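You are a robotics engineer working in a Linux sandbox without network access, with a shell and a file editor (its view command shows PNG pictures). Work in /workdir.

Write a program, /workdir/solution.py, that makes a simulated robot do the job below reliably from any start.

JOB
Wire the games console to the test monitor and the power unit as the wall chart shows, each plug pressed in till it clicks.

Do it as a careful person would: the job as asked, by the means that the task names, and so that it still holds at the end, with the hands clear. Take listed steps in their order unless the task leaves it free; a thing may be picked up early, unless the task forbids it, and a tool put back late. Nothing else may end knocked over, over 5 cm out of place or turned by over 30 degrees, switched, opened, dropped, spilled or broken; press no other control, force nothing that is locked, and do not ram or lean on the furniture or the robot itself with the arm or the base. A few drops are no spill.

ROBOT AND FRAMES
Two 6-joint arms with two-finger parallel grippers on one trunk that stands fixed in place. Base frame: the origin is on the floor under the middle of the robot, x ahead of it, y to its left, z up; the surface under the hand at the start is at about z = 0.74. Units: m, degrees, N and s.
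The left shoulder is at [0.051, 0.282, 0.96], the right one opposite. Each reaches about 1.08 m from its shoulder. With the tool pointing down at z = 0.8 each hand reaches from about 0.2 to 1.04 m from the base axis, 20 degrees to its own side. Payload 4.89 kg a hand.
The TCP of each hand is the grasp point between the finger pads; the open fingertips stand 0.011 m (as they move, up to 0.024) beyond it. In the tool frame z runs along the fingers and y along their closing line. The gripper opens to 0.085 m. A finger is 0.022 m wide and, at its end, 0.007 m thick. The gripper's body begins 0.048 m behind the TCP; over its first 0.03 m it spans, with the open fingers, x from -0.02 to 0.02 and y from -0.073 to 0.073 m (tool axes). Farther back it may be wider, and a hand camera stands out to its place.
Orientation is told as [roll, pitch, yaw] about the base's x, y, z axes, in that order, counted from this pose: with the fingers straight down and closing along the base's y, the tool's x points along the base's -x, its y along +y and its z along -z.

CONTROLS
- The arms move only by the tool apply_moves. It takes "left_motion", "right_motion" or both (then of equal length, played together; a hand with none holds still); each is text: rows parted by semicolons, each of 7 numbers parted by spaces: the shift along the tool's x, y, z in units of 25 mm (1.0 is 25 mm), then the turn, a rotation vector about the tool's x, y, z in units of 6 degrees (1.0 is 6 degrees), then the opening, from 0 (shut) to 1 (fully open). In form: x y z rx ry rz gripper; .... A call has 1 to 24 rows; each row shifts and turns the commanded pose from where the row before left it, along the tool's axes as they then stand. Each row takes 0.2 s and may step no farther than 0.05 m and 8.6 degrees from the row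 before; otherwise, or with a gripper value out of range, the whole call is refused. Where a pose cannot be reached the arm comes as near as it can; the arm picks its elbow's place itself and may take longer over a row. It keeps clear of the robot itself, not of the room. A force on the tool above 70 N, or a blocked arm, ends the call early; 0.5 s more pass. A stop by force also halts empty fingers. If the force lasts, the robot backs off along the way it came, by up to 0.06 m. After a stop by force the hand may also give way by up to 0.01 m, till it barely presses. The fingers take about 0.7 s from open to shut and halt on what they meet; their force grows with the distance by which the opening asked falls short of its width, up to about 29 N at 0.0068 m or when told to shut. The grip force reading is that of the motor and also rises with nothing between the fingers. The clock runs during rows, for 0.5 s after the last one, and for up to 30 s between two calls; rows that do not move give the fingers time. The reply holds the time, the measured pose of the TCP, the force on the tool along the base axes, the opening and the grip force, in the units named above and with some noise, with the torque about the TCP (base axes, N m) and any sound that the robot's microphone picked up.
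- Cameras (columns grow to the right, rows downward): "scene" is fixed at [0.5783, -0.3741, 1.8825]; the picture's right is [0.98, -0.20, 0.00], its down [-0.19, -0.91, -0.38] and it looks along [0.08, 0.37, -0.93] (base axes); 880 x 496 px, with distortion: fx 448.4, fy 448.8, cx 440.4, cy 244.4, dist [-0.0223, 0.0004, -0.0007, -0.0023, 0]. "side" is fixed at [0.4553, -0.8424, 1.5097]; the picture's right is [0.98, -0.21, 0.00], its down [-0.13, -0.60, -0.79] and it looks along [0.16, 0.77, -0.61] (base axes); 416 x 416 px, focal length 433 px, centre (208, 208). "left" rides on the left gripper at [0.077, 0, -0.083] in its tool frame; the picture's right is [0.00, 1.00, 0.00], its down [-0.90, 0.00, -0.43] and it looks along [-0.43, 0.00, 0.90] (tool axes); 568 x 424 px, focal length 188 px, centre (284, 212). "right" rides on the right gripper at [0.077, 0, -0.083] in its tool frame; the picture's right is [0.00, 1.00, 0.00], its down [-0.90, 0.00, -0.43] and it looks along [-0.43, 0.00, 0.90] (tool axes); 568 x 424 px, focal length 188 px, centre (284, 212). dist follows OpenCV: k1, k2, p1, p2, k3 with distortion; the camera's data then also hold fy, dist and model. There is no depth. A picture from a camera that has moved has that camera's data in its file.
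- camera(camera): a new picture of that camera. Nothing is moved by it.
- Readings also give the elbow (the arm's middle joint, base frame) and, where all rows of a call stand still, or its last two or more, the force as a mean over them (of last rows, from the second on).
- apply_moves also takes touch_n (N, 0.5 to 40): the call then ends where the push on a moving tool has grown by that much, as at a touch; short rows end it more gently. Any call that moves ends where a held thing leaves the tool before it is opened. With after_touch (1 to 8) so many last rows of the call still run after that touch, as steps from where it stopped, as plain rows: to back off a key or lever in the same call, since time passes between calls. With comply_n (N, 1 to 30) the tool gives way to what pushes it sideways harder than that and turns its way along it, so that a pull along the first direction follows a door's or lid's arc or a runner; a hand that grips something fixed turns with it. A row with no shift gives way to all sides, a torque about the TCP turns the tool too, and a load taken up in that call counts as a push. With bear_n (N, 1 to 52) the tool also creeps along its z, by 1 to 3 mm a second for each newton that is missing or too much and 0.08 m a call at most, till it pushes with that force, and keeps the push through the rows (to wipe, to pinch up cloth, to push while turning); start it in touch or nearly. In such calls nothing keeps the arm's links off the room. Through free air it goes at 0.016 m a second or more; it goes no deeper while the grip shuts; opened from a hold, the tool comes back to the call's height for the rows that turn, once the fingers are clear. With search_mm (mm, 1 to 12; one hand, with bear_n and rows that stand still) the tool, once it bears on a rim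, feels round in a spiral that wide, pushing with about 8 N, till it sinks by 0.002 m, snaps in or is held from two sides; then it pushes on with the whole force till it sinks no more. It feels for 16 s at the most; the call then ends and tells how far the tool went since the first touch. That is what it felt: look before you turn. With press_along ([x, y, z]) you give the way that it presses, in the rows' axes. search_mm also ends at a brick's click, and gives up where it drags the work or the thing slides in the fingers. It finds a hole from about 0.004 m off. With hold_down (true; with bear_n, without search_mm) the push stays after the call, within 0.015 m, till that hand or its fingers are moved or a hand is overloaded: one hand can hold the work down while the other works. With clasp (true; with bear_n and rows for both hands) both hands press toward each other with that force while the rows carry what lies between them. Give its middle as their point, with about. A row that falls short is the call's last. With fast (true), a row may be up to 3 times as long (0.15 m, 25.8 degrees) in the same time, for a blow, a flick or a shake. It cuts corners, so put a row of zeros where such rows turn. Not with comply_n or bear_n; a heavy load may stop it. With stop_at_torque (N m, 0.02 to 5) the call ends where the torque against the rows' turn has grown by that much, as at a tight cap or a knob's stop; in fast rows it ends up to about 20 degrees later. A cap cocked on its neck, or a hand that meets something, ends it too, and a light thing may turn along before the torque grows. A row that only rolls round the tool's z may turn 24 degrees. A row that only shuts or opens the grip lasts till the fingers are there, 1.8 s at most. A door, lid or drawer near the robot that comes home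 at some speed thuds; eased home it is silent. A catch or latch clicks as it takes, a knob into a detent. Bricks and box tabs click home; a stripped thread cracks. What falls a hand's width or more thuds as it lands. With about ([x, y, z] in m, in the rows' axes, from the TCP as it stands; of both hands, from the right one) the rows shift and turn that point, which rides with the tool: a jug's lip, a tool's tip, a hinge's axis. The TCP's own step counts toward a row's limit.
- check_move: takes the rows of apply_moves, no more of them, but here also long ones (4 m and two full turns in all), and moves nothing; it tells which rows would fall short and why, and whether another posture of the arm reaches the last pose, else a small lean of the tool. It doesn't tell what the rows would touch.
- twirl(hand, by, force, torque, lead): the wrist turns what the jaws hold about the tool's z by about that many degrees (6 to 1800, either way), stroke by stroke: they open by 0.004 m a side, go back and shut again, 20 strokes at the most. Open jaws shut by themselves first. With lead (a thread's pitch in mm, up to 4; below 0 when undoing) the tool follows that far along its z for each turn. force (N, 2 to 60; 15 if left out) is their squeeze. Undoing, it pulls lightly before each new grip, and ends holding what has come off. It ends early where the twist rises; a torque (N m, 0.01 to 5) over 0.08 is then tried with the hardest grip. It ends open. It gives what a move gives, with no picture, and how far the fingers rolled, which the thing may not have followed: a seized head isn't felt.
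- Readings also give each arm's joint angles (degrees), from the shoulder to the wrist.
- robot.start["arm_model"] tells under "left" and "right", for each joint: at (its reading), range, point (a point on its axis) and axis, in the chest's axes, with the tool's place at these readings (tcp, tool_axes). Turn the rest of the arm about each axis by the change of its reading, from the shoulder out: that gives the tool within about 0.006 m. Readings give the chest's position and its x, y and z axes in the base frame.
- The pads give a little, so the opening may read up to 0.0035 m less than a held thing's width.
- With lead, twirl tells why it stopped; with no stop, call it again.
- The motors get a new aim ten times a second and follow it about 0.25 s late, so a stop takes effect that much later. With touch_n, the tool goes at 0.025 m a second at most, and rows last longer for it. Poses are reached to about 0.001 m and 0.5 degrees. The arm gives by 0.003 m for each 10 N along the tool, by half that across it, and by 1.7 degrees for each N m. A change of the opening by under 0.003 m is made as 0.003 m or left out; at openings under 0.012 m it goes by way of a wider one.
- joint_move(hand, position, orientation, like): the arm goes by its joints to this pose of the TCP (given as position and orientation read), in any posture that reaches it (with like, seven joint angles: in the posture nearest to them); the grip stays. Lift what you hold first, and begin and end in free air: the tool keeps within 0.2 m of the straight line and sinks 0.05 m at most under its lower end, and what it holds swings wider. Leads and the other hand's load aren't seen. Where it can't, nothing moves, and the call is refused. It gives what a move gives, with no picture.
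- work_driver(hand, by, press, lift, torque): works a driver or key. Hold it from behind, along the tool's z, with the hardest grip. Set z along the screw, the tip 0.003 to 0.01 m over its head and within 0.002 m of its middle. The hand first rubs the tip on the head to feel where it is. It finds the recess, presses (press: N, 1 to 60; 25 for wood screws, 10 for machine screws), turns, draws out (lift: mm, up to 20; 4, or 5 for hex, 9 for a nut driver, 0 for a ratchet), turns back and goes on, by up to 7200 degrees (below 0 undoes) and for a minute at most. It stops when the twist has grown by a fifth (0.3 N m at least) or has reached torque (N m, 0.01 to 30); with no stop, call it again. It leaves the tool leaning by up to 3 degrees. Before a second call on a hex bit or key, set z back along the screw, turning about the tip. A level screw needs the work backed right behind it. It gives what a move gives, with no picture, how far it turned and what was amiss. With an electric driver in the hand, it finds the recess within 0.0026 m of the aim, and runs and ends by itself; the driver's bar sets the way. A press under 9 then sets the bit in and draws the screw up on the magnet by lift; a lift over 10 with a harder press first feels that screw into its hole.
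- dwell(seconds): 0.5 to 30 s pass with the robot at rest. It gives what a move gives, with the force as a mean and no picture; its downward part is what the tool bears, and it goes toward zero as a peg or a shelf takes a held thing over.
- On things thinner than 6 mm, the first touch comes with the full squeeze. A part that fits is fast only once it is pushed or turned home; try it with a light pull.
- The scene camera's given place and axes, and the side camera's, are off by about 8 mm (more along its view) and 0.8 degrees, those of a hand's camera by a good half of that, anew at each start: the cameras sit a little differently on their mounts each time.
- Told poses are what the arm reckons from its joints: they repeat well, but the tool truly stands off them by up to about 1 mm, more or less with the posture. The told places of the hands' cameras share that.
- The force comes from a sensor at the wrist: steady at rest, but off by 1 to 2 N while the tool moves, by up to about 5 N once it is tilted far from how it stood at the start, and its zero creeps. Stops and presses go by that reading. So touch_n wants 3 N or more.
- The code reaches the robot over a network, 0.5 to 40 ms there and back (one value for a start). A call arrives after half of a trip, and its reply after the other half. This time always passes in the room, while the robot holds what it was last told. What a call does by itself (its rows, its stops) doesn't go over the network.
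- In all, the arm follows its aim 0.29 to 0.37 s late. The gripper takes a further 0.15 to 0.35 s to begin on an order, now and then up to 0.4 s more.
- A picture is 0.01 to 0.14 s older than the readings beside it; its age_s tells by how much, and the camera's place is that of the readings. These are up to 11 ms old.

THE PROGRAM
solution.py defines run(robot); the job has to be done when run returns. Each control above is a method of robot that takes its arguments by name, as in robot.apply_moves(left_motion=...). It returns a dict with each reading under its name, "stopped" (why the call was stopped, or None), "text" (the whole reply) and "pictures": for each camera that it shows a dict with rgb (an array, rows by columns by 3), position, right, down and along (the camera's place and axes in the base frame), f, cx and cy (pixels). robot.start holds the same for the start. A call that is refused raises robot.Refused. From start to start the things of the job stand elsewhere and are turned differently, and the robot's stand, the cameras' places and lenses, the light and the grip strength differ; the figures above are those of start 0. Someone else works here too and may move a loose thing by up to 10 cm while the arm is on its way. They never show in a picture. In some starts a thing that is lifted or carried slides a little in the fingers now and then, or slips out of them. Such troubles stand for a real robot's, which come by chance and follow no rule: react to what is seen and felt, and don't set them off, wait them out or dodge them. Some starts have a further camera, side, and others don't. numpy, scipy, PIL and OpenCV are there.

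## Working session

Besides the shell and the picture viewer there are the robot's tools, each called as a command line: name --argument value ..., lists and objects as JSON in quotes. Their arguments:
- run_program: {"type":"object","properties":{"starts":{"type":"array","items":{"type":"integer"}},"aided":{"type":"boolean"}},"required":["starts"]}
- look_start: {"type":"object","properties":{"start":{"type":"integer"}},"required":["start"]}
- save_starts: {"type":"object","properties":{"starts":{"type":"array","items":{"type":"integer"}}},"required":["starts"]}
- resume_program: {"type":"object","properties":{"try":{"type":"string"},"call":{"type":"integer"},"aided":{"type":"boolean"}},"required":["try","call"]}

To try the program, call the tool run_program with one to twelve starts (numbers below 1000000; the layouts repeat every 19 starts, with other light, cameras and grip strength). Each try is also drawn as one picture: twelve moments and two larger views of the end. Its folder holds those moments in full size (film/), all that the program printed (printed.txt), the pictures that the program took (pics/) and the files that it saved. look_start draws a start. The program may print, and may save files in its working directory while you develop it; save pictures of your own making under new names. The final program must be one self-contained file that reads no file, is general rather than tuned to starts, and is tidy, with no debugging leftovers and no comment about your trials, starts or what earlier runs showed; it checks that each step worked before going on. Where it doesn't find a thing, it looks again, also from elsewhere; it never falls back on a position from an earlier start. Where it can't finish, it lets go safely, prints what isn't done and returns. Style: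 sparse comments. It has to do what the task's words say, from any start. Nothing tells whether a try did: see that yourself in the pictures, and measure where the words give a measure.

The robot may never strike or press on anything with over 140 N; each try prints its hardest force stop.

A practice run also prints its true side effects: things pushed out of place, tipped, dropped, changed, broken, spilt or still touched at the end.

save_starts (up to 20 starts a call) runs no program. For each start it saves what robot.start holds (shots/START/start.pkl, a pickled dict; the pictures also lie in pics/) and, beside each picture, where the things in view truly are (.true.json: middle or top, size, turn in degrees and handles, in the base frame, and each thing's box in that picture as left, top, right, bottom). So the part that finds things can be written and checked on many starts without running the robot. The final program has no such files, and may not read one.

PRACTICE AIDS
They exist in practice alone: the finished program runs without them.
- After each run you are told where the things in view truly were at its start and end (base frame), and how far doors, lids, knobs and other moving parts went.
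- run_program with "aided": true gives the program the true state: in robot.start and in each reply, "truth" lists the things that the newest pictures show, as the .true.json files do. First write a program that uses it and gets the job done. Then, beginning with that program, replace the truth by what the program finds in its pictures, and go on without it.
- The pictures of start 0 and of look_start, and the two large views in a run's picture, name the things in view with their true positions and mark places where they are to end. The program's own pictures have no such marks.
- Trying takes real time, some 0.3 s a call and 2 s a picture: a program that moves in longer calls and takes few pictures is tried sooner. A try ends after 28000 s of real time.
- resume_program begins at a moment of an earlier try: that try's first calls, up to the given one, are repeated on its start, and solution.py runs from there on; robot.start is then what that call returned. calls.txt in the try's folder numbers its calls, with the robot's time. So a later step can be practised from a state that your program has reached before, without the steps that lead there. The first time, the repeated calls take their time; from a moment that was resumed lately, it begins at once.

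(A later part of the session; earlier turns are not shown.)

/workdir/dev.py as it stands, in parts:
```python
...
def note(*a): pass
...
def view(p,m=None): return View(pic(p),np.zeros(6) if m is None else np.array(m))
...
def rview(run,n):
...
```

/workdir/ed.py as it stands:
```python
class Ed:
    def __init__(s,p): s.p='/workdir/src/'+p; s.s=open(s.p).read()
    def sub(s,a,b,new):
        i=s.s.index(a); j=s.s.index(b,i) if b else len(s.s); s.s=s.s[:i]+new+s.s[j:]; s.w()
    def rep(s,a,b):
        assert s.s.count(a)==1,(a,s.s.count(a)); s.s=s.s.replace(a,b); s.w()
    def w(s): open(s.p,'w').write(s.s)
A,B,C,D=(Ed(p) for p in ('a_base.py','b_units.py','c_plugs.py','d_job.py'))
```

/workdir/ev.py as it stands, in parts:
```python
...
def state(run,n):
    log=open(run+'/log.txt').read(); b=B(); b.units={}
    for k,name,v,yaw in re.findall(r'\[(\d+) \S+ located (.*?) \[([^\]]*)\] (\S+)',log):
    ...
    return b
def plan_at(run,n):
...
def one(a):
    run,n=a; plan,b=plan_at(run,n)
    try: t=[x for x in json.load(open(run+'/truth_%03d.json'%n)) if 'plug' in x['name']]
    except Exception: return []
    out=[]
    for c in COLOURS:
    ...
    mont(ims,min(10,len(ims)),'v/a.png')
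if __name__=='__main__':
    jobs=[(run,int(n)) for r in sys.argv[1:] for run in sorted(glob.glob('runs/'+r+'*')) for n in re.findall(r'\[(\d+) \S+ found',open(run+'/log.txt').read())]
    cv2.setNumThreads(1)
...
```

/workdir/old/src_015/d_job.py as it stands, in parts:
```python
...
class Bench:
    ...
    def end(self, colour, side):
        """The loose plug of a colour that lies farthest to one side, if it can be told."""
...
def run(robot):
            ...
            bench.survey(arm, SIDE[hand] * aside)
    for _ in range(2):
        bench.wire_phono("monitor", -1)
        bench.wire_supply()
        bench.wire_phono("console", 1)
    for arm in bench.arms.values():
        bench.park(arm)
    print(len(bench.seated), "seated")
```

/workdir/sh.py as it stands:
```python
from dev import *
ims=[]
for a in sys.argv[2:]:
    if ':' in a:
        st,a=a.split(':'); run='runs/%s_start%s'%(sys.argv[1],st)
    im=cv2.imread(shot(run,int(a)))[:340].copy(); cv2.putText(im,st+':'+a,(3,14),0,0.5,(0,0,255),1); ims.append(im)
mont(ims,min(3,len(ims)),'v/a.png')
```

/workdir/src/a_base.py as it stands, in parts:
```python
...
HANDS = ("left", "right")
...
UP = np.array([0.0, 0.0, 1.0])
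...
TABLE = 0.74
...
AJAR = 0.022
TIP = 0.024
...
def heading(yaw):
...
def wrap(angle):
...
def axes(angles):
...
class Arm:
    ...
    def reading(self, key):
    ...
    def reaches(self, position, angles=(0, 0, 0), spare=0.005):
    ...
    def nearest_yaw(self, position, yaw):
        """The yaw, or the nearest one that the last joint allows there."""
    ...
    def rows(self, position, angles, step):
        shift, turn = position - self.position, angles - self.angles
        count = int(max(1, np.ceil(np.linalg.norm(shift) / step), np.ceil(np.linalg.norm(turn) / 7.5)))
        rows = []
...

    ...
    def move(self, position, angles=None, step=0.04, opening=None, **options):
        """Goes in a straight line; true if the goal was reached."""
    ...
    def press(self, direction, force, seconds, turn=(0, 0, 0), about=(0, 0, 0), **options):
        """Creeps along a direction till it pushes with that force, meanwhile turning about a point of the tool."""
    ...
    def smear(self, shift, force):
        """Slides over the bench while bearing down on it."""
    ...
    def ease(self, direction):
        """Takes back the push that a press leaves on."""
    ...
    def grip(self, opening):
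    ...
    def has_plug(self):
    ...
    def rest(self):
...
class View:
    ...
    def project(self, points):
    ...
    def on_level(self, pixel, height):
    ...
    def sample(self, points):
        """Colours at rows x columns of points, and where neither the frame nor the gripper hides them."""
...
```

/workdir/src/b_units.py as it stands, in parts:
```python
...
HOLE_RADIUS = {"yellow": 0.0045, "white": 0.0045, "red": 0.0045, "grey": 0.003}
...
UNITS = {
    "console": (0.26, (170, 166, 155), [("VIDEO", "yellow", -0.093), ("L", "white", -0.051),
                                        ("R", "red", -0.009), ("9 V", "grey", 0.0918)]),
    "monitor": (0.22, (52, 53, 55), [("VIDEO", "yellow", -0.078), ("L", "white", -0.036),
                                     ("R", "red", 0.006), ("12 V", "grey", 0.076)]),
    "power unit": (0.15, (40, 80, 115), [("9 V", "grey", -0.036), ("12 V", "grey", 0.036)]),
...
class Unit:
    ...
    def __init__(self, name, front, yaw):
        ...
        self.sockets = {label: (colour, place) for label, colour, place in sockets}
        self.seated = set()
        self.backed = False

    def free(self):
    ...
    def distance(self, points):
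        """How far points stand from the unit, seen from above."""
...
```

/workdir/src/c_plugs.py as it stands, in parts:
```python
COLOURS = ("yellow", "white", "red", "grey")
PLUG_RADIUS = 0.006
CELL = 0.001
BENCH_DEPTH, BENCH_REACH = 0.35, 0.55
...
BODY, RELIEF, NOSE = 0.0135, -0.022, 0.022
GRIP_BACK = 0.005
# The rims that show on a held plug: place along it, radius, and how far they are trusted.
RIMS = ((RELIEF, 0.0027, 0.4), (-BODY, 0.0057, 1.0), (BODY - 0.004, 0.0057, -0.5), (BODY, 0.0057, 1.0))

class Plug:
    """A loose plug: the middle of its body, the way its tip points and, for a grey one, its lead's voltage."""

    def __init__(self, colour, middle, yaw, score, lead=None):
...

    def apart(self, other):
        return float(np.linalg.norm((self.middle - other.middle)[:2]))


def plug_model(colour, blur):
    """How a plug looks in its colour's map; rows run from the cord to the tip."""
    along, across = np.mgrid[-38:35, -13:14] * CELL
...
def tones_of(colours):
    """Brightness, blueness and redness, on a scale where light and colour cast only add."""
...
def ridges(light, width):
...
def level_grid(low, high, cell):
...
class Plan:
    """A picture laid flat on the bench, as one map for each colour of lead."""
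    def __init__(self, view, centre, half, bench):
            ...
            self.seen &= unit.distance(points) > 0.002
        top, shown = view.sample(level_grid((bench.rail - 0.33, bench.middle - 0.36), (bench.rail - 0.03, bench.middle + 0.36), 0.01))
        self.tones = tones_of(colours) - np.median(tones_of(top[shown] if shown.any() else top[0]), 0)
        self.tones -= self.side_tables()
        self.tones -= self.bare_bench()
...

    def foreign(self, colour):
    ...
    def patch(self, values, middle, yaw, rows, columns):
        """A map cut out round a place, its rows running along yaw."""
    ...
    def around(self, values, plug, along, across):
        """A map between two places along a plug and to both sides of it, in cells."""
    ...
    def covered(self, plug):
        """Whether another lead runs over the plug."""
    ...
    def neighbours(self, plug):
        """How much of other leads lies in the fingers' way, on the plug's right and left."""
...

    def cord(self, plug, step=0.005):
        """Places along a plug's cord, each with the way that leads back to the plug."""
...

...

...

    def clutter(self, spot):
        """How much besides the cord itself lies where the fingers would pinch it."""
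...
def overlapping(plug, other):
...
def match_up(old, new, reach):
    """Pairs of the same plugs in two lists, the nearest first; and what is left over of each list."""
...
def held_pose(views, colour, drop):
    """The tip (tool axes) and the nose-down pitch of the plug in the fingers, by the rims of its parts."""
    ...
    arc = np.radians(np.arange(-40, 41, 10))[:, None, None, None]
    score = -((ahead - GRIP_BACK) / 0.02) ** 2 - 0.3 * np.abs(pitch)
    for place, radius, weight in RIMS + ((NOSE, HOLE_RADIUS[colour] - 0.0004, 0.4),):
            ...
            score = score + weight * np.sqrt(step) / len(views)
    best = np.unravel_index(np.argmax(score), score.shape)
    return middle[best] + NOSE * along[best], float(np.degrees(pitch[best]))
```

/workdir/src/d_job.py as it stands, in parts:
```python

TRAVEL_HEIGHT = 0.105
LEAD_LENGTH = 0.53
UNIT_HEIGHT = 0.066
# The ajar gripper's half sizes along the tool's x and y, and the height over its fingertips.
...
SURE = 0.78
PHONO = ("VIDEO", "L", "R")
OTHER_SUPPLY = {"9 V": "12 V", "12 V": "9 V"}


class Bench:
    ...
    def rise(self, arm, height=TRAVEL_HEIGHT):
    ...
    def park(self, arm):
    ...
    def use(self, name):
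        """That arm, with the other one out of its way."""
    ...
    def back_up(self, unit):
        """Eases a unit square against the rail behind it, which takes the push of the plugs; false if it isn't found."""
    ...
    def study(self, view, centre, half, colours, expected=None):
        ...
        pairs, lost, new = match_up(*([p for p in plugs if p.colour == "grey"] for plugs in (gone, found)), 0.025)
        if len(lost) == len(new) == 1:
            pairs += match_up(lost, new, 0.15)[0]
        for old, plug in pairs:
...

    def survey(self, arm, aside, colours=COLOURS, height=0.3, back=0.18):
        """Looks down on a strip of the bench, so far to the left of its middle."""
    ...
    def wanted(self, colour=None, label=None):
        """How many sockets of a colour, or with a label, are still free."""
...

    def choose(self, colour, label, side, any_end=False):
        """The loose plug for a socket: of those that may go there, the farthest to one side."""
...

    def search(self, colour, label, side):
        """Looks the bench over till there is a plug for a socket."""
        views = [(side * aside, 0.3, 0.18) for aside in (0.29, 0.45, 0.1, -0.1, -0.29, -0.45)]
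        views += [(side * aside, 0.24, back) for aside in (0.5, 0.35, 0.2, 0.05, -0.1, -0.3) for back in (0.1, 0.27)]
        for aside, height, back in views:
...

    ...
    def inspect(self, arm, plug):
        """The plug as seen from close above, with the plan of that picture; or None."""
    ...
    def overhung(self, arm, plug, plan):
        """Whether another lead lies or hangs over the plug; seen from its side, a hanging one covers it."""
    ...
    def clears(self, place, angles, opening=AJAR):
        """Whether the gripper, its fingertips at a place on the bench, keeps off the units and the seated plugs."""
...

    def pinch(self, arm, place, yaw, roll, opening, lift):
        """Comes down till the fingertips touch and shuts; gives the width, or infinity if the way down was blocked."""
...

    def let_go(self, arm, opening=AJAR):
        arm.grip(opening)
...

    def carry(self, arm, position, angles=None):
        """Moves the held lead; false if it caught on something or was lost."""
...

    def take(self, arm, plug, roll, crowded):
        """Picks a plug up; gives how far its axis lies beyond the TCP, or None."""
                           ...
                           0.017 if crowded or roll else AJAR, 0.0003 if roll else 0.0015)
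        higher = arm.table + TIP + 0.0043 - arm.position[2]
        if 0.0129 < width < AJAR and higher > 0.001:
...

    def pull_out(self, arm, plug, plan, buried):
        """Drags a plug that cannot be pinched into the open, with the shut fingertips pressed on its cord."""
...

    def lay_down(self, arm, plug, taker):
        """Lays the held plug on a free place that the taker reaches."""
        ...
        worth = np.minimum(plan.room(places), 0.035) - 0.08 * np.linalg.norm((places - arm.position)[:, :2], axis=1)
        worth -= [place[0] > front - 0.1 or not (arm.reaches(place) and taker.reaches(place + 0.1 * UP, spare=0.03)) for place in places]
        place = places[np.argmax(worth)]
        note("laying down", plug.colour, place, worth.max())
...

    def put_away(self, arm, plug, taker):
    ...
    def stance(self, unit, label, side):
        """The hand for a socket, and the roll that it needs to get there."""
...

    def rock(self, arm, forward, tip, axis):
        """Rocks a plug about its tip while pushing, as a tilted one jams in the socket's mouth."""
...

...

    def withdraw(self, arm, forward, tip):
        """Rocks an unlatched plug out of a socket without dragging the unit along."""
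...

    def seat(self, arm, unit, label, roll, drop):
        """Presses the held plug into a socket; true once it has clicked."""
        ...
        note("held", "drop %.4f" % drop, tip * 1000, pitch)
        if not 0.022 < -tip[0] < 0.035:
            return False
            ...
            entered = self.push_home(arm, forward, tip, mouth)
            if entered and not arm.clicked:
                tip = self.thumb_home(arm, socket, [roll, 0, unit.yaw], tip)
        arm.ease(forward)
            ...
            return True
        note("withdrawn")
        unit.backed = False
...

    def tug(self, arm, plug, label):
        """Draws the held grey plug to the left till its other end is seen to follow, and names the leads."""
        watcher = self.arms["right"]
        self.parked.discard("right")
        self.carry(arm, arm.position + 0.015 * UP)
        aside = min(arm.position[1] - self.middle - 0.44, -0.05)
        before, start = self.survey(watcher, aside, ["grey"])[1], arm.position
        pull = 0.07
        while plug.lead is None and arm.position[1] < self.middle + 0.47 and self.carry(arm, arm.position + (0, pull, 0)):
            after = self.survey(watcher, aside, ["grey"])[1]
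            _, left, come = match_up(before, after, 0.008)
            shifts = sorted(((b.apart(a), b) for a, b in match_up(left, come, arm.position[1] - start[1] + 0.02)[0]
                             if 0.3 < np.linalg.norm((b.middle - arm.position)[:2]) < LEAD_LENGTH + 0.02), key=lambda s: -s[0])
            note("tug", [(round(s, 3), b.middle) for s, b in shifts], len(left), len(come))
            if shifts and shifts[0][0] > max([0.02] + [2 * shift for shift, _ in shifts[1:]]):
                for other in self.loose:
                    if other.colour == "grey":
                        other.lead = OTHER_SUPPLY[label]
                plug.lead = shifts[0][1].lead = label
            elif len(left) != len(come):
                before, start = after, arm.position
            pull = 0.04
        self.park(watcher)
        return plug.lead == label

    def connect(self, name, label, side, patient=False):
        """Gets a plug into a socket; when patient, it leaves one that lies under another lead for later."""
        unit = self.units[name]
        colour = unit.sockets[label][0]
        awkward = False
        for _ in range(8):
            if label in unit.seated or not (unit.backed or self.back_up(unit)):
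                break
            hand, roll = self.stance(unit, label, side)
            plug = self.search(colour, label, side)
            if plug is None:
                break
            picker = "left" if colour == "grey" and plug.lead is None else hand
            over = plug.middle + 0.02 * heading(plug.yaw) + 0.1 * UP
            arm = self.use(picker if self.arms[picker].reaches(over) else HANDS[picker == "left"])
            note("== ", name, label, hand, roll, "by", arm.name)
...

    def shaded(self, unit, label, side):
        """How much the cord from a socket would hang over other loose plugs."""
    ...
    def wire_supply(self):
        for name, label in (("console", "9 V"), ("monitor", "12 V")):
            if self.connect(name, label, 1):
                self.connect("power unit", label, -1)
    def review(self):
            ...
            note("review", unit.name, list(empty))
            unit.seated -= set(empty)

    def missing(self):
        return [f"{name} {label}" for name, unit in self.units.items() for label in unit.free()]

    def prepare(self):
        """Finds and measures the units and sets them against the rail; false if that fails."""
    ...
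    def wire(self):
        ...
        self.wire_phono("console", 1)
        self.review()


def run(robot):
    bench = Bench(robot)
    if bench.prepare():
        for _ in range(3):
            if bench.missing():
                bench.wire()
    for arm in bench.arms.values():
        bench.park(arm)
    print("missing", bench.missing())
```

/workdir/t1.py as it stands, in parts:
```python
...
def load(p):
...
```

View /workdir/v/a.png

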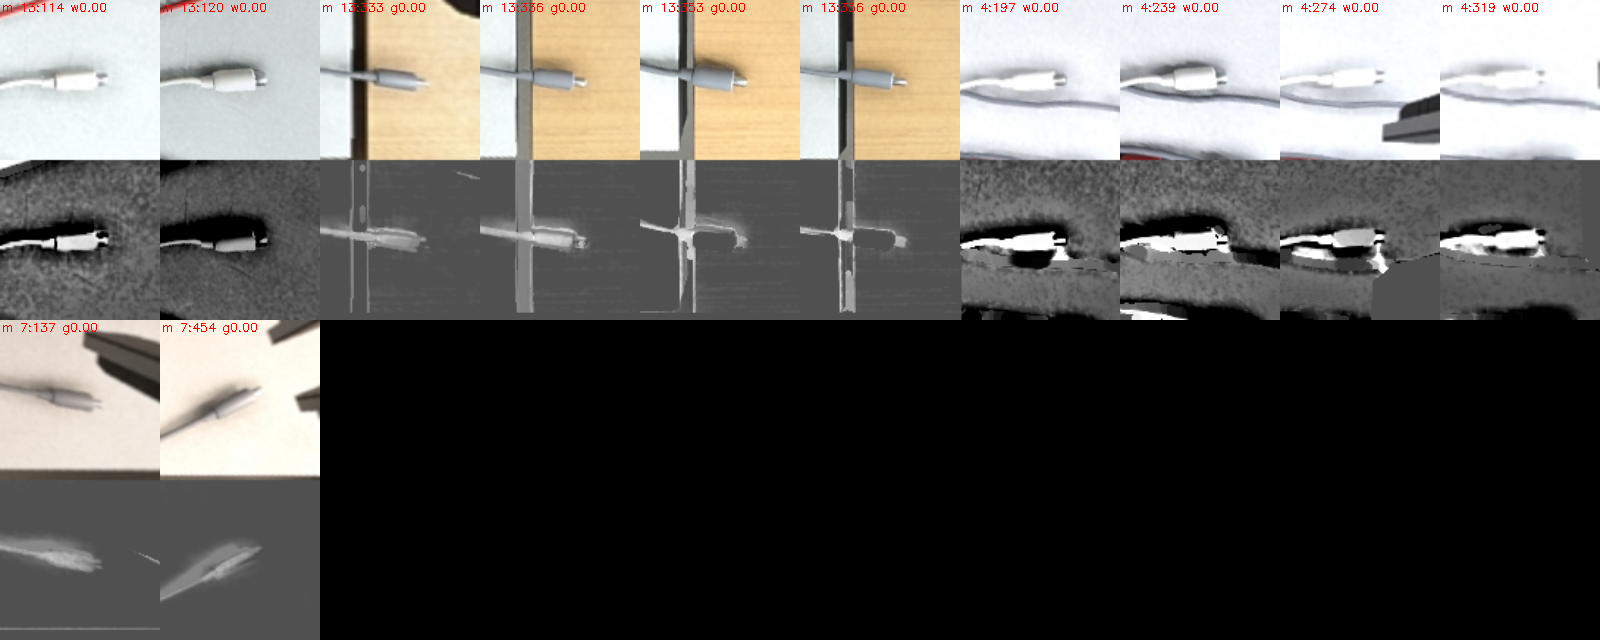

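```bash
cd /workdir && python3 sh.py 024 13:353 13:356 13:336; cat > t32.py <<'E'
from ev import *
for n in (353,356,336):
    run='runs/024_start13'; v=rview(run,n); b=state(run,n)
    top,shown=v.sample(level_grid((b.rail - 0.33, b.middle - 0.36), (b.rail - 0.03, b.middle + 0.36), 0.01))
    print(shown.sum(),np.percentile(top[shown],[10,50,75,90],axis=0).round(), b.middle)
E
python3 t32.py
```

```text
Traceback (most recent call last):
  File "/workdir/t32.py", line 5, in <module>
    print(shown.sum(),np.percentile(top[shown],[10,50,75,90],axis=0).round(), b.middle)
                      ~~~~~~~~~~~~~^^^^^^^^^^^^^^^^^^^^^^^^^^^^^^^^^
IndexError: index -1 is out of bounds for axis 0 with size 0
```

View /workdir/v/a.png

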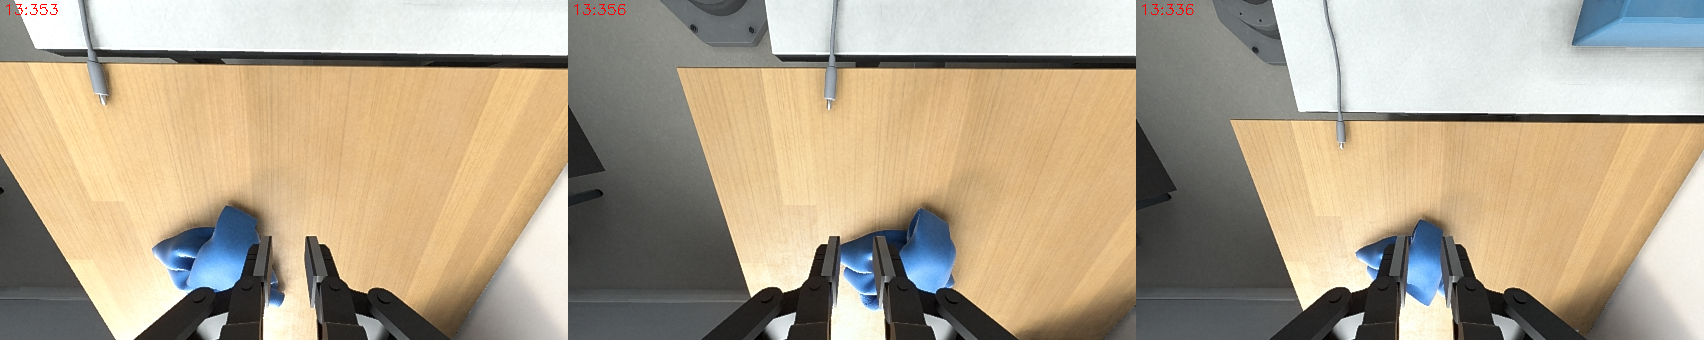

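```bash
cd /workdir && cat > p2.py <<'E'
from ed import *
C.rep('''        top, shown = view.sample(level_grid((bench.rail - 0.33, bench.middle - 0.36), (bench.rail - 0.03, bench.middle + 0.36), 0.01))
        self.tones = tones_of(colours) - np.median(tones_of(top[shown] if shown.any() else top[0]), 0)
''','''        top, shown = view.sample(level_grid((bench.rail - 0.33, bench.middle - 0.39), (bench.rail - 0.03, bench.middle + 0.39), 0.01))
        self.tones = tones_of(colours) - np.median(tones_of(top[shown] if shown.any() else colours[0]), 0)
''')
E
python3 p2.py; mkdir -p cache; cat > mkcache.py <<'E'
# cache plans + truth for cue training
from ev import *
def truth_plugs(run,n,plan):
    T=json.load(open(run+'/truth_%03d.json'%n)); out=[]
    for x in T:
        if 'plug' not in x['name']: continue
        c=x['name'].split()[0]; p=np.array(x['centre'])
        ends=np.array([q for l in T if 'lead' in l['name'] and l['name'].startswith(c) for q in l['corners']]).reshape(-1,3)
        best=None
        for yaw in (x.get('yaw',0)-90,x.get('yaw',0)+90):
            d=np.linalg.norm((ends-(p-0.024*heading(yaw)))[:,:2],axis=1).min() if len(ends) else 1
            if best is None or d<best[0]: best=(d,wrap(yaw))
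        q=plan.view.on_level(plan.view.project(p),0.746)
        out.append(dict(colour=c,centre=q,yaw=best[1],dirok=best[0]<0.012,z=p[2],tilt=x.get('tilt',90)))
    return out
def one(a):
    run,n=a; f='cache/%s_%d.pkl'%(run[5:],n)
    if os.path.exists(f) or not os.path.exists(run+'/truth_%03d.json'%n): return
    try: plan,b=plan_at(run,n)
    except Exception as e: print(run,n,repr(e)); return
    d=dict(low=plan.low,seen=plan.seen,tones=plan.tones.astype(np.float16),maps={c:v.astype(np.float16) for c,v in plan.maps.items()},masks=plan.masks,cam=plan.view.position,f=plan.view.f,truth=truth_plugs(run,n,plan))
    pickle.dump(d,open(f,'wb'))
if __name__=='__main__':
    jobs=[(run,int(n)) for r in sys.argv[1:] for run in sorted(glob.glob('runs/'+r+'*')) for n in re.findall(r'\[(\d+) \S+ found',open(run+'/log.txt').read())]
    cv2.setNumThreads(1); Pool(2).map(one,jobs,4); print(len(jobs))
E
time python3 mkcache.py 024 020 015 014 2>&1 | tail -5; ls cache | wc -l; du -sh cache
```

```text
runs/014_start5 343 ValueError('max() iterable argument is empty')
runs/014_start5 346 ValueError('max() iterable argument is empty')
runs/014_start5 349 ValueError('max() iterable argument is empty')
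runs/014_start5 373 ValueError('max() iterable argument is empty')
1128
916
2.5G	cache
real	0m56.706s
user	1m41.122s
sys	0m8.019s
```

```bash
cd /workdir && cat > tr.py <<'E'
from dev import *
import pickle
from multiprocessing import Pool
cv2.setNumThreads(1)
AL=[-38,-32,-26,-22,-18,-15,-12,-6,0,6,10,12,15,18,21,24,28,35]; AC=[0,2,4,5,8,10,14]
CH=['own','light','blue','glint','other','steps','sides']
CLS={'yellow':0,'red':0,'white':1,'grey':2}
def load(f):
    d=pickle.load(open(f,'rb')); p=Plan.__new__(Plan); p.low=d['low']; p.seen=d['seen']; p.tones=d['tones'].astype(np.float32)
    p.maps={c:v.astype(np.float32) for c,v in d['maps'].items()}; p.masks=d['masks']; p.truth=d['truth']
    light=cv2.GaussianBlur(np.clip(p.tones[...,0],-1.2,0.5),(0,0),0.6)
    p.common=[light,np.clip(p.tones[...,1]/0.1,-1,1.5),np.sqrt(ridges(light,7))]
    return p
def stack(p,c): return np.dstack([p.maps[c],*p.common,p.foreign(c)]).astype(np.float32)*p.seen[...,None]
def cues(p,S,middle,yaw,slack):
    P=p.patch(S,middle,yaw,(-38-slack,34+slack),(-13-slack,13+slack))
    return np.dstack([P,*np.sqrt(np.abs(np.gradient(P[...,1])))])
al=np.arange(-38,35); ac=np.abs(np.arange(-13,14))
MA=np.array([(al>=a)&(al<b) for a,b in zip(AL,AL[1:])],np.float32); MC=np.array([(ac>=a)&(ac<b) for a,b in zip(AC,AC[1:])],np.float32)
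def feat(p,S,middle,yaw): return np.einsum('ia,jb,abc->cij',MA,MC,cues(p,S,middle,yaw,0),optimize=True)
def kernel(rects,w):
    K=np.zeros((73,27,7),np.float32)
    for (c,i0,i1,j0,j1),x in zip(rects,w):
        m=np.outer(MA[i0:i1].sum(0),MC[j0:j1].sum(0)); K[...,c]+=x*m/m.sum()
    return K
def match(p,S,K,b,c,middle,yaw,slack):
    s=cv2.matchTemplate(cues(p,S,middle,yaw,slack),K,cv2.TM_CCORR)+b
    r,k=np.unravel_index(np.argmax(s),s.shape)
    return Plug(c,middle+((r-slack)*heading(yaw)+(k-slack)*heading(yaw+90))*CELL,wrap(yaw),float(s[r,k]))
def peaks(p,c):
    thick=cv2.GaussianBlur(np.maximum(p.maps[c],0),(0,0),4)
    pk=np.argwhere((thick==ndimage.maximum_filter(thick,11))&(thick>0.15))
    return [p.low+np.append(k,0)*CELL for k in sorted(pk,key=lambda k:-thick[tuple(k)])[:30]]
def visible(p,q): return p.around(p.seen,q,(-20,22),7).mean()>0.9
def detect(p,S,K,b,c,least=-4):
    fits=[]
    for m in peaks(p,c):
        best=max((match(p,S,K,b,c,m,y,9) for y in range(0,360,12)),key=lambda q:q.score)
        if best.score>least-2: fits.append(max((match(p,S,K,b,c,best.middle,best.yaw+t,2) for t in range(-6,7,2)),key=lambda q:q.score))
    out=[]
    for q in sorted(fits,key=lambda q:-q.score):
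        if q.score>least and visible(p,q) and not any(overlapping(q,o) for o in out): out.append(q)
    return out,fits
def tplug(t): return Plug(t['colour'],t['centre']-0.004*heading(t['yaw']),t['yaw'],0)
def err(q,t):
    o=(q.middle-t.middle)*1000; return o@heading(t.yaw),o@heading(t.yaw+90),wrap(q.yaw-t.yaw)
def work(a):
    f,model=a; p=load(f); rng=np.random.default_rng(); X=[]; R=[]
    run=f[6:].rsplit('_',1)[0]
    for c in COLOURS:
        S=stack(p,c); k=CLS[c]; T=[t for t in p.truth if t['colour']==c]
        good=[tplug(t) for t in T if t['z']<0.76 and t['dirok']]; skip=[tplug(t) for t in T if t['z']>=0.76 or not t['dirok']]
        vis=[t for t in good if visible(p,t)]; skip+=[t for t in good if t not in vis]
        def add(q,y,key): X.append((k,y,run,key,feat(p,S,q.middle,q.yaw).astype(np.float16)))
        def isneg(q):
            if any(q.apart(s)<0.03 for s in skip) or not visible(p,q): return False
            return all(abs(e[0])>4.5 or abs(e[1])>3 or abs(e[2])>14 for e in (err(q,t) for t in vis))
        key=lambda q:(c,*np.round(q.middle[:2]/0.015).astype(int))
        for t in vis:
            q=t
            if model: q=max((match(p,S,*model[k],c,t.middle,t.yaw+d,1) for d in (-3,0,3)),key=lambda q:q.score)
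            add(q,1,key(t))
            cand=[Plug(c,t.middle+rng.uniform(-.01,.01)*heading(t.yaw)+rng.uniform(-.006,.006)*heading(t.yaw+90),t.yaw+rng.choice([0,0,0,180])+rng.normal()*12,0) for _ in range(40 if model else 6)]
            cand=[q for q in cand if isneg(q)]
            if model: cand=sorted(cand,key=lambda q:-match(p,S,*model[k],c,q.middle,q.yaw,0).score)[:3]
            for q in cand: add(q,0,key(t))
        if model:
            out,fits=detect(p,S,*model[k],c)
            for q in sorted(filter(isneg,fits),key=lambda q:-q.score)[:4]: add(q,0,key(q))
            for t in vis:
                g=[q for q in out if q.apart(t)<0.01 and abs(err(q,t)[2])<30]
                R.append(('pos',f,c,g[0].score if g else -9,err(g[0],t) if g else None,t.middle[:2]))
                if g: out.remove(g[0])
            R+=[('neg',f,c,q.score,None,q.middle[:2]) for q in out if not any(q.apart(s)<0.03 for s in skip)]
        else:
            for m in peaks(p,c)[:8]:
                q=Plug(c,m,rng.uniform(0,360),0)
                if isneg(q): add(q,0,key(q))
    return X,R
def collect(model,files):
    with Pool(2) as pool: res=pool.map(work,[(f,model) for f in files],8)
    return sum((r[0] for r in res),[]),sum((r[1] for r in res),[])
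NA=MA.sum(1); NC=MC.sum(1)
RECTS=[(c,i0,i1,j0,j1) for c in range(7) for i0 in range(17) for i1 in range(i0+1,18) for j0 in range(6) for j1 in range(j0+1,7)]
def basis(rects):
    B=np.zeros((len(rects),7,17,6),np.float32)
    for n,(c,i0,i1,j0,j1) in enumerate(rects): B[n,c,i0:i1,j0:j1]=1/(NA[i0:i1].sum()*NC[j0:j1].sum())
    return B.reshape(len(rects),-1)
def data(X,k):
    from collections import Counter
    S=[x for x in X if x[0]==k]; cnt=Counter((x[1],x[2],x[3]) for x in S)
    y=np.array([x[1] for x in S],float); wt=np.array([cnt[(x[1],x[2],x[3])]**-0.5 for x in S])
    return np.array([x[4].ravel() for x in S],np.float32),y,wt,np.array([x[2] for x in S])
def logit(F,y,wt,lam=0.01,w=None):
    A=np.c_[F,np.ones(len(F))].astype(float); w=np.zeros(A.shape[1]) if w is None else w; reg=lam*np.r_[np.ones(F.shape[1]),0.01]
    L=lambda w:wt@np.logaddexp(0,-(2*y-1)*(A@w))+0.5*reg@w**2
    for _ in range(60):
        pr=1/(1+np.exp(-np.clip(A@w,-40,40))); g=A.T@(wt*(pr-y))+reg*w; H=(A.T*(wt*pr*(1-pr)))@A+np.diag(reg); d=np.linalg.solve(H,g); t=1; l=L(w)
        while L(w-t*d)>l and t>1e-4: t/=2
        w=w-t*d
        if g@d<1e-4: break
    return w,L(w),1/(1+np.exp(-np.clip(A@w,-40,40)))
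def select(X,n,lam=0.02,rects=(),cw=(0.3,1,1.5)):
    D=[data(X,k) for k in range(3)]; B=basis(RECTS); rects=list(rects)
    def best_next(rects):
        gain=0
        for (F,y,wt,_),c in zip(D,cw):
            A=F@basis(rects).T if rects else np.zeros((len(F),0)); w,l,pr=logit(A,y,wt,lam); h=wt*pr*(1-pr); A=np.c_[A,np.ones(len(A))]
            G=(F.T*h).astype(np.float32)@F; Q=(F.T*h)@A; Hi=np.linalg.inv((A.T*h)@A+lam*np.eye(A.shape[1])); G=(G-Q@Hi@Q.T).astype(np.float32)
            gain=gain+c*(B@(F.T@(wt*(pr-y))))**2/(((B@G)*B).sum(1)+lam+1e-3)
        for r in rects: gain[RECTS.index(r)]=0
        return RECTS[int(np.argmax(gain))]
    loss=lambda rects:sum(c*logit(F@basis(rects).T,y,wt,lam)[1] for (F,y,wt,_),c in zip(D,cw))
    while len(rects)<n+6: rects.append(best_next(rects))
    while len(rects)>n: rects.remove(min(rects,key=lambda r:loss([q for q in rects if q!=r])))
    W=[logit(F@basis(rects).T,y,wt,lam) for F,y,wt,_ in D]; print('loss',[round(w[1],1) for w in W],[len(d[1]) for d in D],flush=True)
    return rects,[w[0] for w in W]
def report(R):
    for c in COLOURS:
        P=np.array([r[3] for r in R if r[0]=='pos' and r[2]==c]); N=np.array([r[3] for r in R if r[0]=='neg' and r[2]==c]); E=np.array([r[4] for r in R if r[2]==c and r[4]])
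        print(c,len(P),' '.join('t%d miss %d fp %d |'%(t,(P<t).sum(),(N>t).sum()) for t in (-3,-1,1,3)),'err',E.mean(0).round(1),E.std(0).round(1),flush=True)
if __name__=='__main__':
    files=sorted(glob.glob('cache/*.pkl')); X,_=collect(None,files); rects=[]
    for it in range(3):
        rects,W=select(X,20,rects=rects); pickle.dump((rects,W),open('v/cues.pkl','wb'))
        X2,R=collect([(kernel(rects,w[:-1]),w[-1]) for w in W],files); report(R); pickle.dump(R,open('v/R.pkl','wb'))
        X=[x for x in X if not x[1]]+X2; pickle.dump(X,open('v/X.pkl','wb'))
E
OMP_NUM_THREADS=1 OPENBLAS_NUM_THREADS=1 timeout 100 python3 -c "
from tr import *
fs=sorted(glob.glob('cache/*.pkl'))[::100]
t=time.time(); X,_=work((fs[3],None)); print(len(X),time.time()-t)
K=np.random.rand(73,27,7).astype(np.float32); t=time.time(); X,R=work((fs[3],[(K,0)]*3)); print(len(X),time.time()-t)
"; (OMP_NUM_THREADS=1 OPENBLAS_NUM_THREADS=1 python3 tr.py > v/tr.log 2>&1 &) ; sleep 240; cat v/tr.log
```

```text
21 0.0470120906829834
16 3.2591795921325684
loss [np.float64(94.5), np.float64(20.9), np.float64(38.3)] [8040, 6501, 7229]
```

```bash
cd /workdir && cat > p3.py <<'E'
from ed import *
A.rep("np.ceil(np.linalg.norm(turn) / 7.5)","np.ceil(np.abs(turn).sum() / 8.4)")
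C.sub("# The rims that show on a held plug","\n\nclass Plug",'''# The rims that show on a held plug: place along it, radius, and how much a brighter, darker or tinted front side counts.
RIMS = ((RELIEF, 0.0027, (11, -2, 2)), (-BODY, 0.0057, (0, 10, -6)), (BODY - 0.004, 0.0057, (-2, -2, -3)),
        (BODY, 0.0057, (5, 11, 8)), (NOSE, None, (10, 10, 1)))
''')
C.sub("    score = -((ahead - GRIP_BACK)","    best = np.unravel_index(np.argmax(score), score.shape)\n    return middle",'''    # A plug that was taken from the bare bench is most likely level.
    score = -470 * np.abs(ahead - 0.0035) - (21 if drop < 0.021 else 4) * np.abs(pitch)
    for place, radius, weights in RIMS:
        rim = middle + place * along + (radius or HOLE_RADIUS[colour] - 0.0004) * (np.cos(arc) * top + np.sin(arc) * (0, 1, 0))
        for view in views:
            before, behind = (np.log(view.sample(view.tcp + (rim + (shift, 0, 0)).reshape(len(arc), -1, 3) @ view.tool.T)[0] + 20)
                              for shift in (-0.0006, 0.0006))
            step = (before - behind).mean(0).reshape(*pitch.shape, 3)
            light, tint = step.mean(-1), step.std(-1) * np.sqrt(3)
            score = score + np.sqrt(np.stack([light, -light, tint], -1).clip(0)) @ weights / len(views)
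''')
C.rep('''        return float(np.linalg.norm((self.middle - other.middle)[:2]))
''','''        return float(np.linalg.norm((self.middle - other.middle)[:2]))

    def side(self):
        return 1 if heading(self.yaw)[1] > 0 else -1
''')
C.rep('''    def cord(self, plug''','''    def underfoot(self, plug, ahead):
        """How much lies where the fingers would come down, so far ahead of a plug's grip."""
        start = round((ahead - GRIP_BACK) / CELL)
        lying = self.around(self.anything, plug, (start - 13, start + 13), 20)
        return lying[:, :11].sum() + lying[:, -11:].sum()

    def overhang(self, colour, edge):
        """Where a cord of that colour runs over the bench's near edge, or None."""
        row = round((edge - self.low[0]) / CELL)
        mask = self.masks[colour]
        near = ndimage.maximum_filter(mask[row + 7], 31) * ndimage.uniform_filter(mask[row + 13].astype(float), 5)
        return self.low + np.array([row + 13, np.argmax(near), 0]) * CELL if near.max() > 0.5 else None

    def cord(self, plug''')

D.rep('''OTHER_SUPPLY = {"9 V": "12 V", "12 V": "9 V"}
''','''SUPPLIED = {"9 V": "console", "12 V": "monitor"}
OTHER_SUPPLY = {"9 V": "12 V", "12 V": "9 V"}
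PASSES, TIME_LIMIT = 4, 3000
''')
D.rep('''        if len(lost) == len(new) == 1:
''','''        if len(lost) == len(new):
''')
D.sub("    def choose(self","    def search(self",'''    def name_leads(self, plugs):
        """Names the other grey plugs: a lead has two ends, and they point to opposite sides."""
        for label, other in OTHER_SUPPLY.items():
            if sum(plug.lead == other for plug in plugs) == self.wanted(label=other):
                for plug in plugs:
                    plug.lead = plug.lead or label
        for plug in plugs:
            taken = {label for label, name in SUPPLIED.items() if label in self.units[name if plug.side() > 0 else "power unit"].seated}
            taken |= {other.lead for other in plugs if other.lead and other.side() == plug.side()}
            if plug.lead is None and len(taken) == 1:
                plug.lead = OTHER_SUPPLY[taken.pop()]

    def choose(self, colour, label, side, any_end=False):
        """The loose plug for a socket: of those that may go there, the farthest to one side."""
        count = self.wanted(colour)
        plugs = sorted((p for p in self.loose if p.colour == colour), key=lambda p: (p.score < SURE, p.lead is None, -p.score))[:count]
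        if colour == "grey":
            self.name_leads(plugs)
            own = [p for p in plugs if p.lead == label]
            if own or self.wanted(label=label) < 2 or side < 0:
                plugs, count = own, self.wanted(label=label)
            else:
                plugs = [p for p in plugs if p.lead is None]
        plug = max(plugs, key=lambda p: side * p.middle[1], default=None)
        return plug if plug and (any_end or len(plugs) == count or side * (plug.middle[1] - self.middle) > 0) else None

''')
D.rep("(0.29, 0.45, 0.1, -0.1, -0.29, -0.45)","(0.29, 0.42, 0.1, -0.1, -0.29, -0.42)")
D.rep("(0.5, 0.35, 0.2, 0.05, -0.1, -0.3)","(0.38, 0.22, 0.06, -0.1, -0.28)")
D.sub("    def pinch(self","    def let_go(",'''    def pinch(self, arm, place, yaw, roll, opening, run_up):
        """Comes down till the fingertips touch, slides back by run_up and shuts; gives the width, or infinity if blocked."""
        angles = [roll, 0, arm.nearest_yaw(place, yaw)]
        up, ahead = -axes(angles)[:, 2], run_up * heading(yaw)
        corner = (opening / 2 + 0.007) * np.sin(np.radians(abs(roll)))
        floor = np.append(place[:2], arm.table + PLUG_RADIUS) + (TIP + (corner - PLUG_RADIUS) / up[2]) * up
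        arm.move(floor + ahead + 0.08 * up, angles, opening=opening)
        arm.rest()
        if arm.move(floor + ahead + 0.008 * up, angles, step=0.005, touch_n=5):
            arm.move(floor + ahead - 0.008 * up, step=0.002, touch_n=4)
        touch = (arm.position - floor - ahead) @ up
        if touch > 0.0055:
            note("blocked at", touch, run_up)
            return np.inf
        if abs(touch) < 0.0015 and not roll:
            arm.table += touch
        goal = floor + (touch + (0.0015 if touch < 0.0015 and not roll else 0.0003)) * up
        arm.move(goal + ahead, angles)
        if run_up:
            arm.move(goal, step=0.004, touch_n=6)
        width = arm.grip(0)
        note("pinched", "roll", roll, "run %.2f touch %.4f width %.4f" % (run_up, touch, width), "table %.4f" % arm.table)
        return width

''')
D.sub("    def take(self","        higher = arm.table",'''    def take(self, arm, plug, plan, roll, sliding):
        """Picks a plug up, sliding in from its tip to push its neighbours away; gives how far its axis lies beyond the TCP, or None."""
        place, forward = plug.middle - GRIP_BACK * heading(plug.yaw), heading(plug.yaw)
        runs = [run for run in (0.03, 0.04, 0.05, 0.06)
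                if sliding and self.clears(place + run * forward, [roll, 0, plug.yaw]) and arm.reaches(place + run * forward + 0.1 * UP)]
        run_up = min(runs, key=lambda run: plan.underfoot(plug, run) + 1000 * run, default=0)
        narrow = roll or not sliding and max(plan.neighbours(plug)) > 25
        width = self.pinch(arm, place, plug.yaw, roll, 0.017 if narrow else AJAR, run_up)
''')
D.sub("    def pull_out(self","    def lay_down(",'''    def drag(self, arm, place, angles, shift):
        """Presses the shut fingertips on a cord and slides it over the bench."""
        floor = np.append(place[:2], arm.table) - TIP * axes(angles)[:, 2]
        arm.move(floor + 0.08 * UP, angles, opening=0)
        arm.rest()
        if arm.move(floor + 0.014 * UP, step=0.005, touch_n=5):
            arm.move(floor - 0.004 * UP, step=0.002, touch_n=3)
        pressed = arm.position[2] - floor[2] < 0.011
        note("on the cord", arm.position[2] - floor[2])
        if pressed:
            arm.smear(shift, 4)
        self.rise(arm)
        arm.opening = AJAR
        return pressed

    def pull_out(self, arm, plug, plan, buried):
        """Drags a plug that cannot be pinched into the open, by its cord."""
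        holds = [(plan.clutter(spot) + (2 if buried else 10) * i + 5 * k, spot, spot.middle - (back, 0, 0), [0, pitch, yaw])
                 for i, spot in enumerate(plan.cord(plug)[2:])
                 for k, (pitch, yaw, back) in enumerate(((0, arm.nearest_yaw(spot.middle, spot.yaw), 0), (-10, 0, 0), (-10, 0, 0.006)))]
        holds = [hold for hold in holds if self.clears(*hold[2:], opening=0) and arm.reaches(hold[2] + TIP * UP, hold[3])]
        if not holds:
            note("no place on the cord")
            return False
        _, spot, place, angles = min(holds, key=lambda hold: hold[0])
        note("pulling out", plug.colour, "at", spot.middle, angles, "of", len(holds), "buried", buried)
        away = max(0, 0.085 - min(unit.distance(end.middle) for unit in self.units.values() for end in (plug, spot)))
        shift = -(min(spot.apart(plug), 0.1) * buried + 0.012) * heading(spot.yaw) - (away, 0, 0)
        shift[0] = max(shift[0], self.rail - BENCH_DEPTH + MARGIN - spot.middle[0])
        if not self.drag(arm, place, angles, shift):
            return False
        plug.middle, plug.yaw = spot.middle + shift + spot.apart(plug) * heading(spot.yaw), spot.yaw
        return True

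    def draw_in(self, colour, side):
        """Drags a lead that hangs over the bench's near edge back onto it."""
        for aside in (0.25 * side, 0, -0.25 * side):
            arm = self.use("left" if aside > 0 else "right")
            place = self.survey(arm, aside, [colour], 0.24, 0.3)[0].overhang(colour, self.rail - BENCH_DEPTH)
            note("overhang", colour, place)
            if place is not None:
                return self.drag(arm, place, [0, 0, 0], np.array([0.15, 0, 0]))
        return False

''')
D.rep("TRAVEL_HEIGHT = 0.105\n","TRAVEL_HEIGHT = 0.105\nMARGIN = 0.08\n")
D.rep('''        worth -= [place[0] > front - 0.1 or not (arm.reaches(place) and taker.reaches(place + 0.1 * UP, spare=0.03)) for place in places]
''','''        worth -= (places[:, 0] > front - 0.1) | (places[:, 0] < self.rail - BENCH_DEPTH + MARGIN)
        worth -= [not (arm.reaches(place) and taker.reaches(place + 0.1 * UP, spare=0.03)) for place in places]
''')
D.sub("    def rock(self","    def withdraw(",'''    def rock(self, arm, forward, tip, swing):
        """Rocks a plug about its tip while pushing, as a tilted one jams in the socket's mouth."""
        for part in (0.5, 0.5, -1, -0.5, -0.5, 1):
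            if not arm.clicked and arm.holds():
                arm.press(forward, 24, 1.0, part * np.array(swing), tip)

    def push_home(self, arm, forward, tip, mouth):
        """Works a plug that touches the socket in, with no more force than it takes; false if it finds no hole."""
        touch, angles = arm.position, arm.angles

        def on_rim(least=0.0015):
            return (arm.position - touch) @ forward < least and (arm.position - mouth) @ forward < 0.0027

        arm.press(forward, 15, 1.2)
        note("pressed", "travel", ((arm.position - touch) * 1000).round(1), arm.clicked, arm.reading("ft_force"))
        for least, swing in ((0.0007, (0, 6, 0)), (0.0015, (0, 0, 6)), (0.0015, (0, 12, 0))):
            if not arm.clicked and on_rim(least):
                arm.ease(forward)
                arm.move(touch - 0.001 * forward, angles)
                arm.press(forward, 20, 0.8, about=tip, search_mm=5)
                note("searched", "travel", ((arm.position - touch) * 1000).round(1), arm.clicked, (arm.reply["stopped"] or "")[30:90])
                if on_rim():
                    return False
            if not arm.clicked and arm.has_plug():
                arm.press(forward, 27, 1.4)
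                note("harder", "travel", ((arm.position - touch) * 1000).round(1), arm.clicked, arm.reading("ft_force"))
            if not arm.clicked:
                self.rock(arm, forward, tip, swing)
                note("rocked", "travel", ((arm.position - touch) * 1000).round(1), arm.clicked, arm.reading("orientation"))
        return not on_rim()

    def thumb_home(self, arm, socket, angles, tip):
        """Takes a plug that is part way in by its strain relief, where the fingers cannot slide, and works it home."""
        forward, left = heading(angles[2]), heading(angles[2] + 90)
        arm.ease(forward)
        socket = socket + ((arm.position + axes(arm.angles) @ tip - socket) @ left) * left
        tip = np.array([-(0.011 + BODY + NOSE), 0, 0.006])
        behind = socket - 0.004 * forward - axes(angles) @ tip
        arm.grip(AJAR)
        if arm.move(behind, angles, step=0.004, touch_n=6):
            arm.grip(0.007)
            arm.move(behind + 0.016 * forward, step=0.001, touch_n=5)
        arm.grip(0)
        for force, swing in ((28, (0, 8, 0)), (36, (0, 0, 6)), (47, (0, 14, 0)), (47, None)):
            if arm.holds() and not arm.clicked:
                arm.press(forward, force, 1.4)
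                note("thumbed", force, ((arm.position - behind) * 1000).round(1), arm.clicked, arm.reading("width"))
                if swing:
                    self.rock(arm, forward, tip, swing)
        return tip

''')
D.rep("if not 0.022 < -tip[0] < 0.035:","if not 0.0195 < -tip[0] < 0.035:")
D.sub("            if entered and not arm.clicked:\n                tip = self.thumb","        note(\"withdrawn\")",'''            for _ in range(2):
                if entered and not arm.clicked:
                    tip = self.thumb_home(arm, socket, [roll, 0, unit.yaw], tip)
        arm.ease(forward)
        if arm.clicked or not (self.withdraw(arm, forward, tip) and arm.holds()) and entered:
            self.let_go(arm)
            unit.seated[label] = arm.clicked
            return True
''')
B.rep("        self.seated = set()\n","        self.seated = {}  # For each socket that has its plug: whether it clicked.\n")
D.sub("    def tug(self","    def shaded(",'''    def tug(self, arm, plug, label):
        """Draws the held grey plug to the left till one far end follows it, or one lies beyond its lead's length."""
        watcher = self.arms["right"]
        self.parked.discard("right")
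        self.carry(arm, arm.position + 0.015 * UP)
        aside = min(arm.position[1] - self.middle - 0.44, -0.05)
        before, start = self.survey(watcher, aside, ["grey"])[1], arm.position

        def span(end):
            return np.linalg.norm((end.middle - arm.position)[:2])

        while plug.lead is None and arm.position[1] < self.middle + 0.47 and self.carry(arm, arm.position + (0, 0.04, 0)):
            after = self.survey(watcher, aside, ["grey"])[1]
            still, left, come = match_up(before, after, 0.008)
            beyond = [b for a, b in still if min(a.score, b.score) > SURE and span(b) > LEAD_LENGTH + 0.02]
            shifts = sorted(((b.apart(a), b) for a, b in match_up(left, come, arm.position[1] - start[1] + 0.02)[0]
                             if min(a.score, b.score) > SURE and 0.3 < span(b) < LEAD_LENGTH + 0.02), key=lambda s: -s[0])
            note("tug", [(round(s, 3), b.middle) for s, b in shifts], len(left), len(come), "beyond", [b.middle for b in beyond])
            if len(beyond) == 1:
                plug.lead, beyond[0].lead = label, OTHER_SUPPLY[label]
            elif shifts and shifts[0][0] > max([0.025] + [2 * shift for shift, _ in shifts[1:]]) and span(shifts[0][1]) > 0.45:
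                plug.lead = shifts[0][1].lead = label
            elif len(left) != len(come):
                before, start = after, arm.position
        self.park(watcher)
        return plug.lead == label

    def late(self):
        return max(arm.reply["clock"] for arm in self.arms.values()) > TIME_LIMIT

    def connect(self, name, label, side, patient=False):
        """Gets a plug into a socket; when patient, it leaves one that lies under another lead for later."""
        unit = self.units[name]
        colour = unit.sockets[label][0]
        misses = pulls = 0
        for _ in range(9):
            if label in unit.seated or self.late() or not (unit.backed or self.back_up(unit)):
                break
            hand, roll = self.stance(unit, label, side)
            plug = self.search(colour, label, side)
            if plug is None:
                if pulls > 1 or not self.draw_in(colour, side):
                    break
                pulls += 1
                continue
            picker = "left" if colour == "grey" and plug.lead is None else hand
            over = plug.middle + 0.02 * heading(plug.yaw) + 0.1 * UP
            arm = self.use(picker if self.arms[picker].reaches(over) else HANDS[picker == "left"])
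            note("== ", name, label, hand, roll, "by", arm.name)
            plug, plan = self.inspect(arm, plug)
            if plug is None or self.choose(colour, label, side, any_end=True) is not plug:
                continue
            lean = self.lean(plug)
            buried = lean is not None and (misses > 1 or pulls < 2 and self.overhung(arm, plug, plan))
            if buried and patient:
                break
            if buried or lean is None:
                misses, pulls = 0, pulls + 1
                if self.pull_out(arm, plug, plan, buried or plan.covered(plug)):
                    continue
                if lean is None:
                    break
            drop = self.take(arm, plug, plan, lean, buried or misses > 0 or plan.covered(plug))
            if drop is None:
                misses += plug in self.loose
                continue
            known = colour != "grey" or plug.lead == label or arm.name == "left" and self.tug(arm, plug, label)
            if not (known and arm.name == hand and drop < TIP - 0.001 and self.seat(arm, unit, label, roll, drop)):
                self.put_away(arm, plug, self.arms[hand if known else "left"])
        return label in unit.seated

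''')
D.rep('''        for name, label in (("console", "9 V"), ("monitor", "12 V")):
''','''        for label, name in SUPPLIED.items():
''')
D.rep('''            unit.seated -= set(empty)
''','''            unit.seated = {label: clicked for label, clicked in unit.seated.items() if label not in empty}
''')
D.sub("    def missing(self","    def prepare(",'''    def unfinished(self):
        """The sockets without a plug that has clicked."""
        return [f"{name} {label}" for name, (_, _, sockets) in UNITS.items() for label, _, _ in sockets
                if name not in self.units or not self.units[name].seated.get(label)]

''')
D.sub("def run(robot):",None,'''def run(robot):
    bench = Bench(robot)
    try:
        if any(bench.prepare() for _ in range(3)):
            for _ in range(PASSES):
                if any(unit.free() for unit in bench.units.values()) and not bench.late():
                    bench.wire()
    except robot.Refused as refusal:
        print("Stopped by a refused move:", refusal)
    bench.leave()
    unfinished = bench.unfinished()
    print("Not done, no plug clicked home in: " + ", ".join(unfinished) if unfinished else "All ten plugs clicked home.")
''')
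D.rep('''        self.review()
''','''        self.review()

    def leave(self):
        """Sets down what is still held and takes the hands clear."""
        for arm in self.arms.values():
            arm.rest()
            if arm.opening == 0 and arm.holds():
                arm.move([*arm.position[:2], TABLE + TIP], step=0.004, touch_n=4)
                self.let_go(arm)
            self.park(arm)
''')
E
python3 p3.py && python3 -c "
from dev import *
import pickle
cs=pickle.load(open('v/held.pkl','rb')); E=[]
for c in cs[::2]:
    tip,p=held_pose([rview(c['run'],n) for n in (c['n0'],c['n'])],c['colour'],c['drop']); E.append((tip[0]*1000-c['tip'][0],tip[2]*1000-c['tip'][2],p-c['tp']))
E=np.array(E); print(E.mean(0),E.std(0),(abs(E[:,2])>4).sum())
"; cat v/tr.log
```

```text
[0.59123561 0.63419351 0.46590909] [1.00339168 1.23580163 1.64419684] 2
loss [np.float64(94.5), np.float64(20.9), np.float64(38.3)] [8040, 6501, 7229]
```

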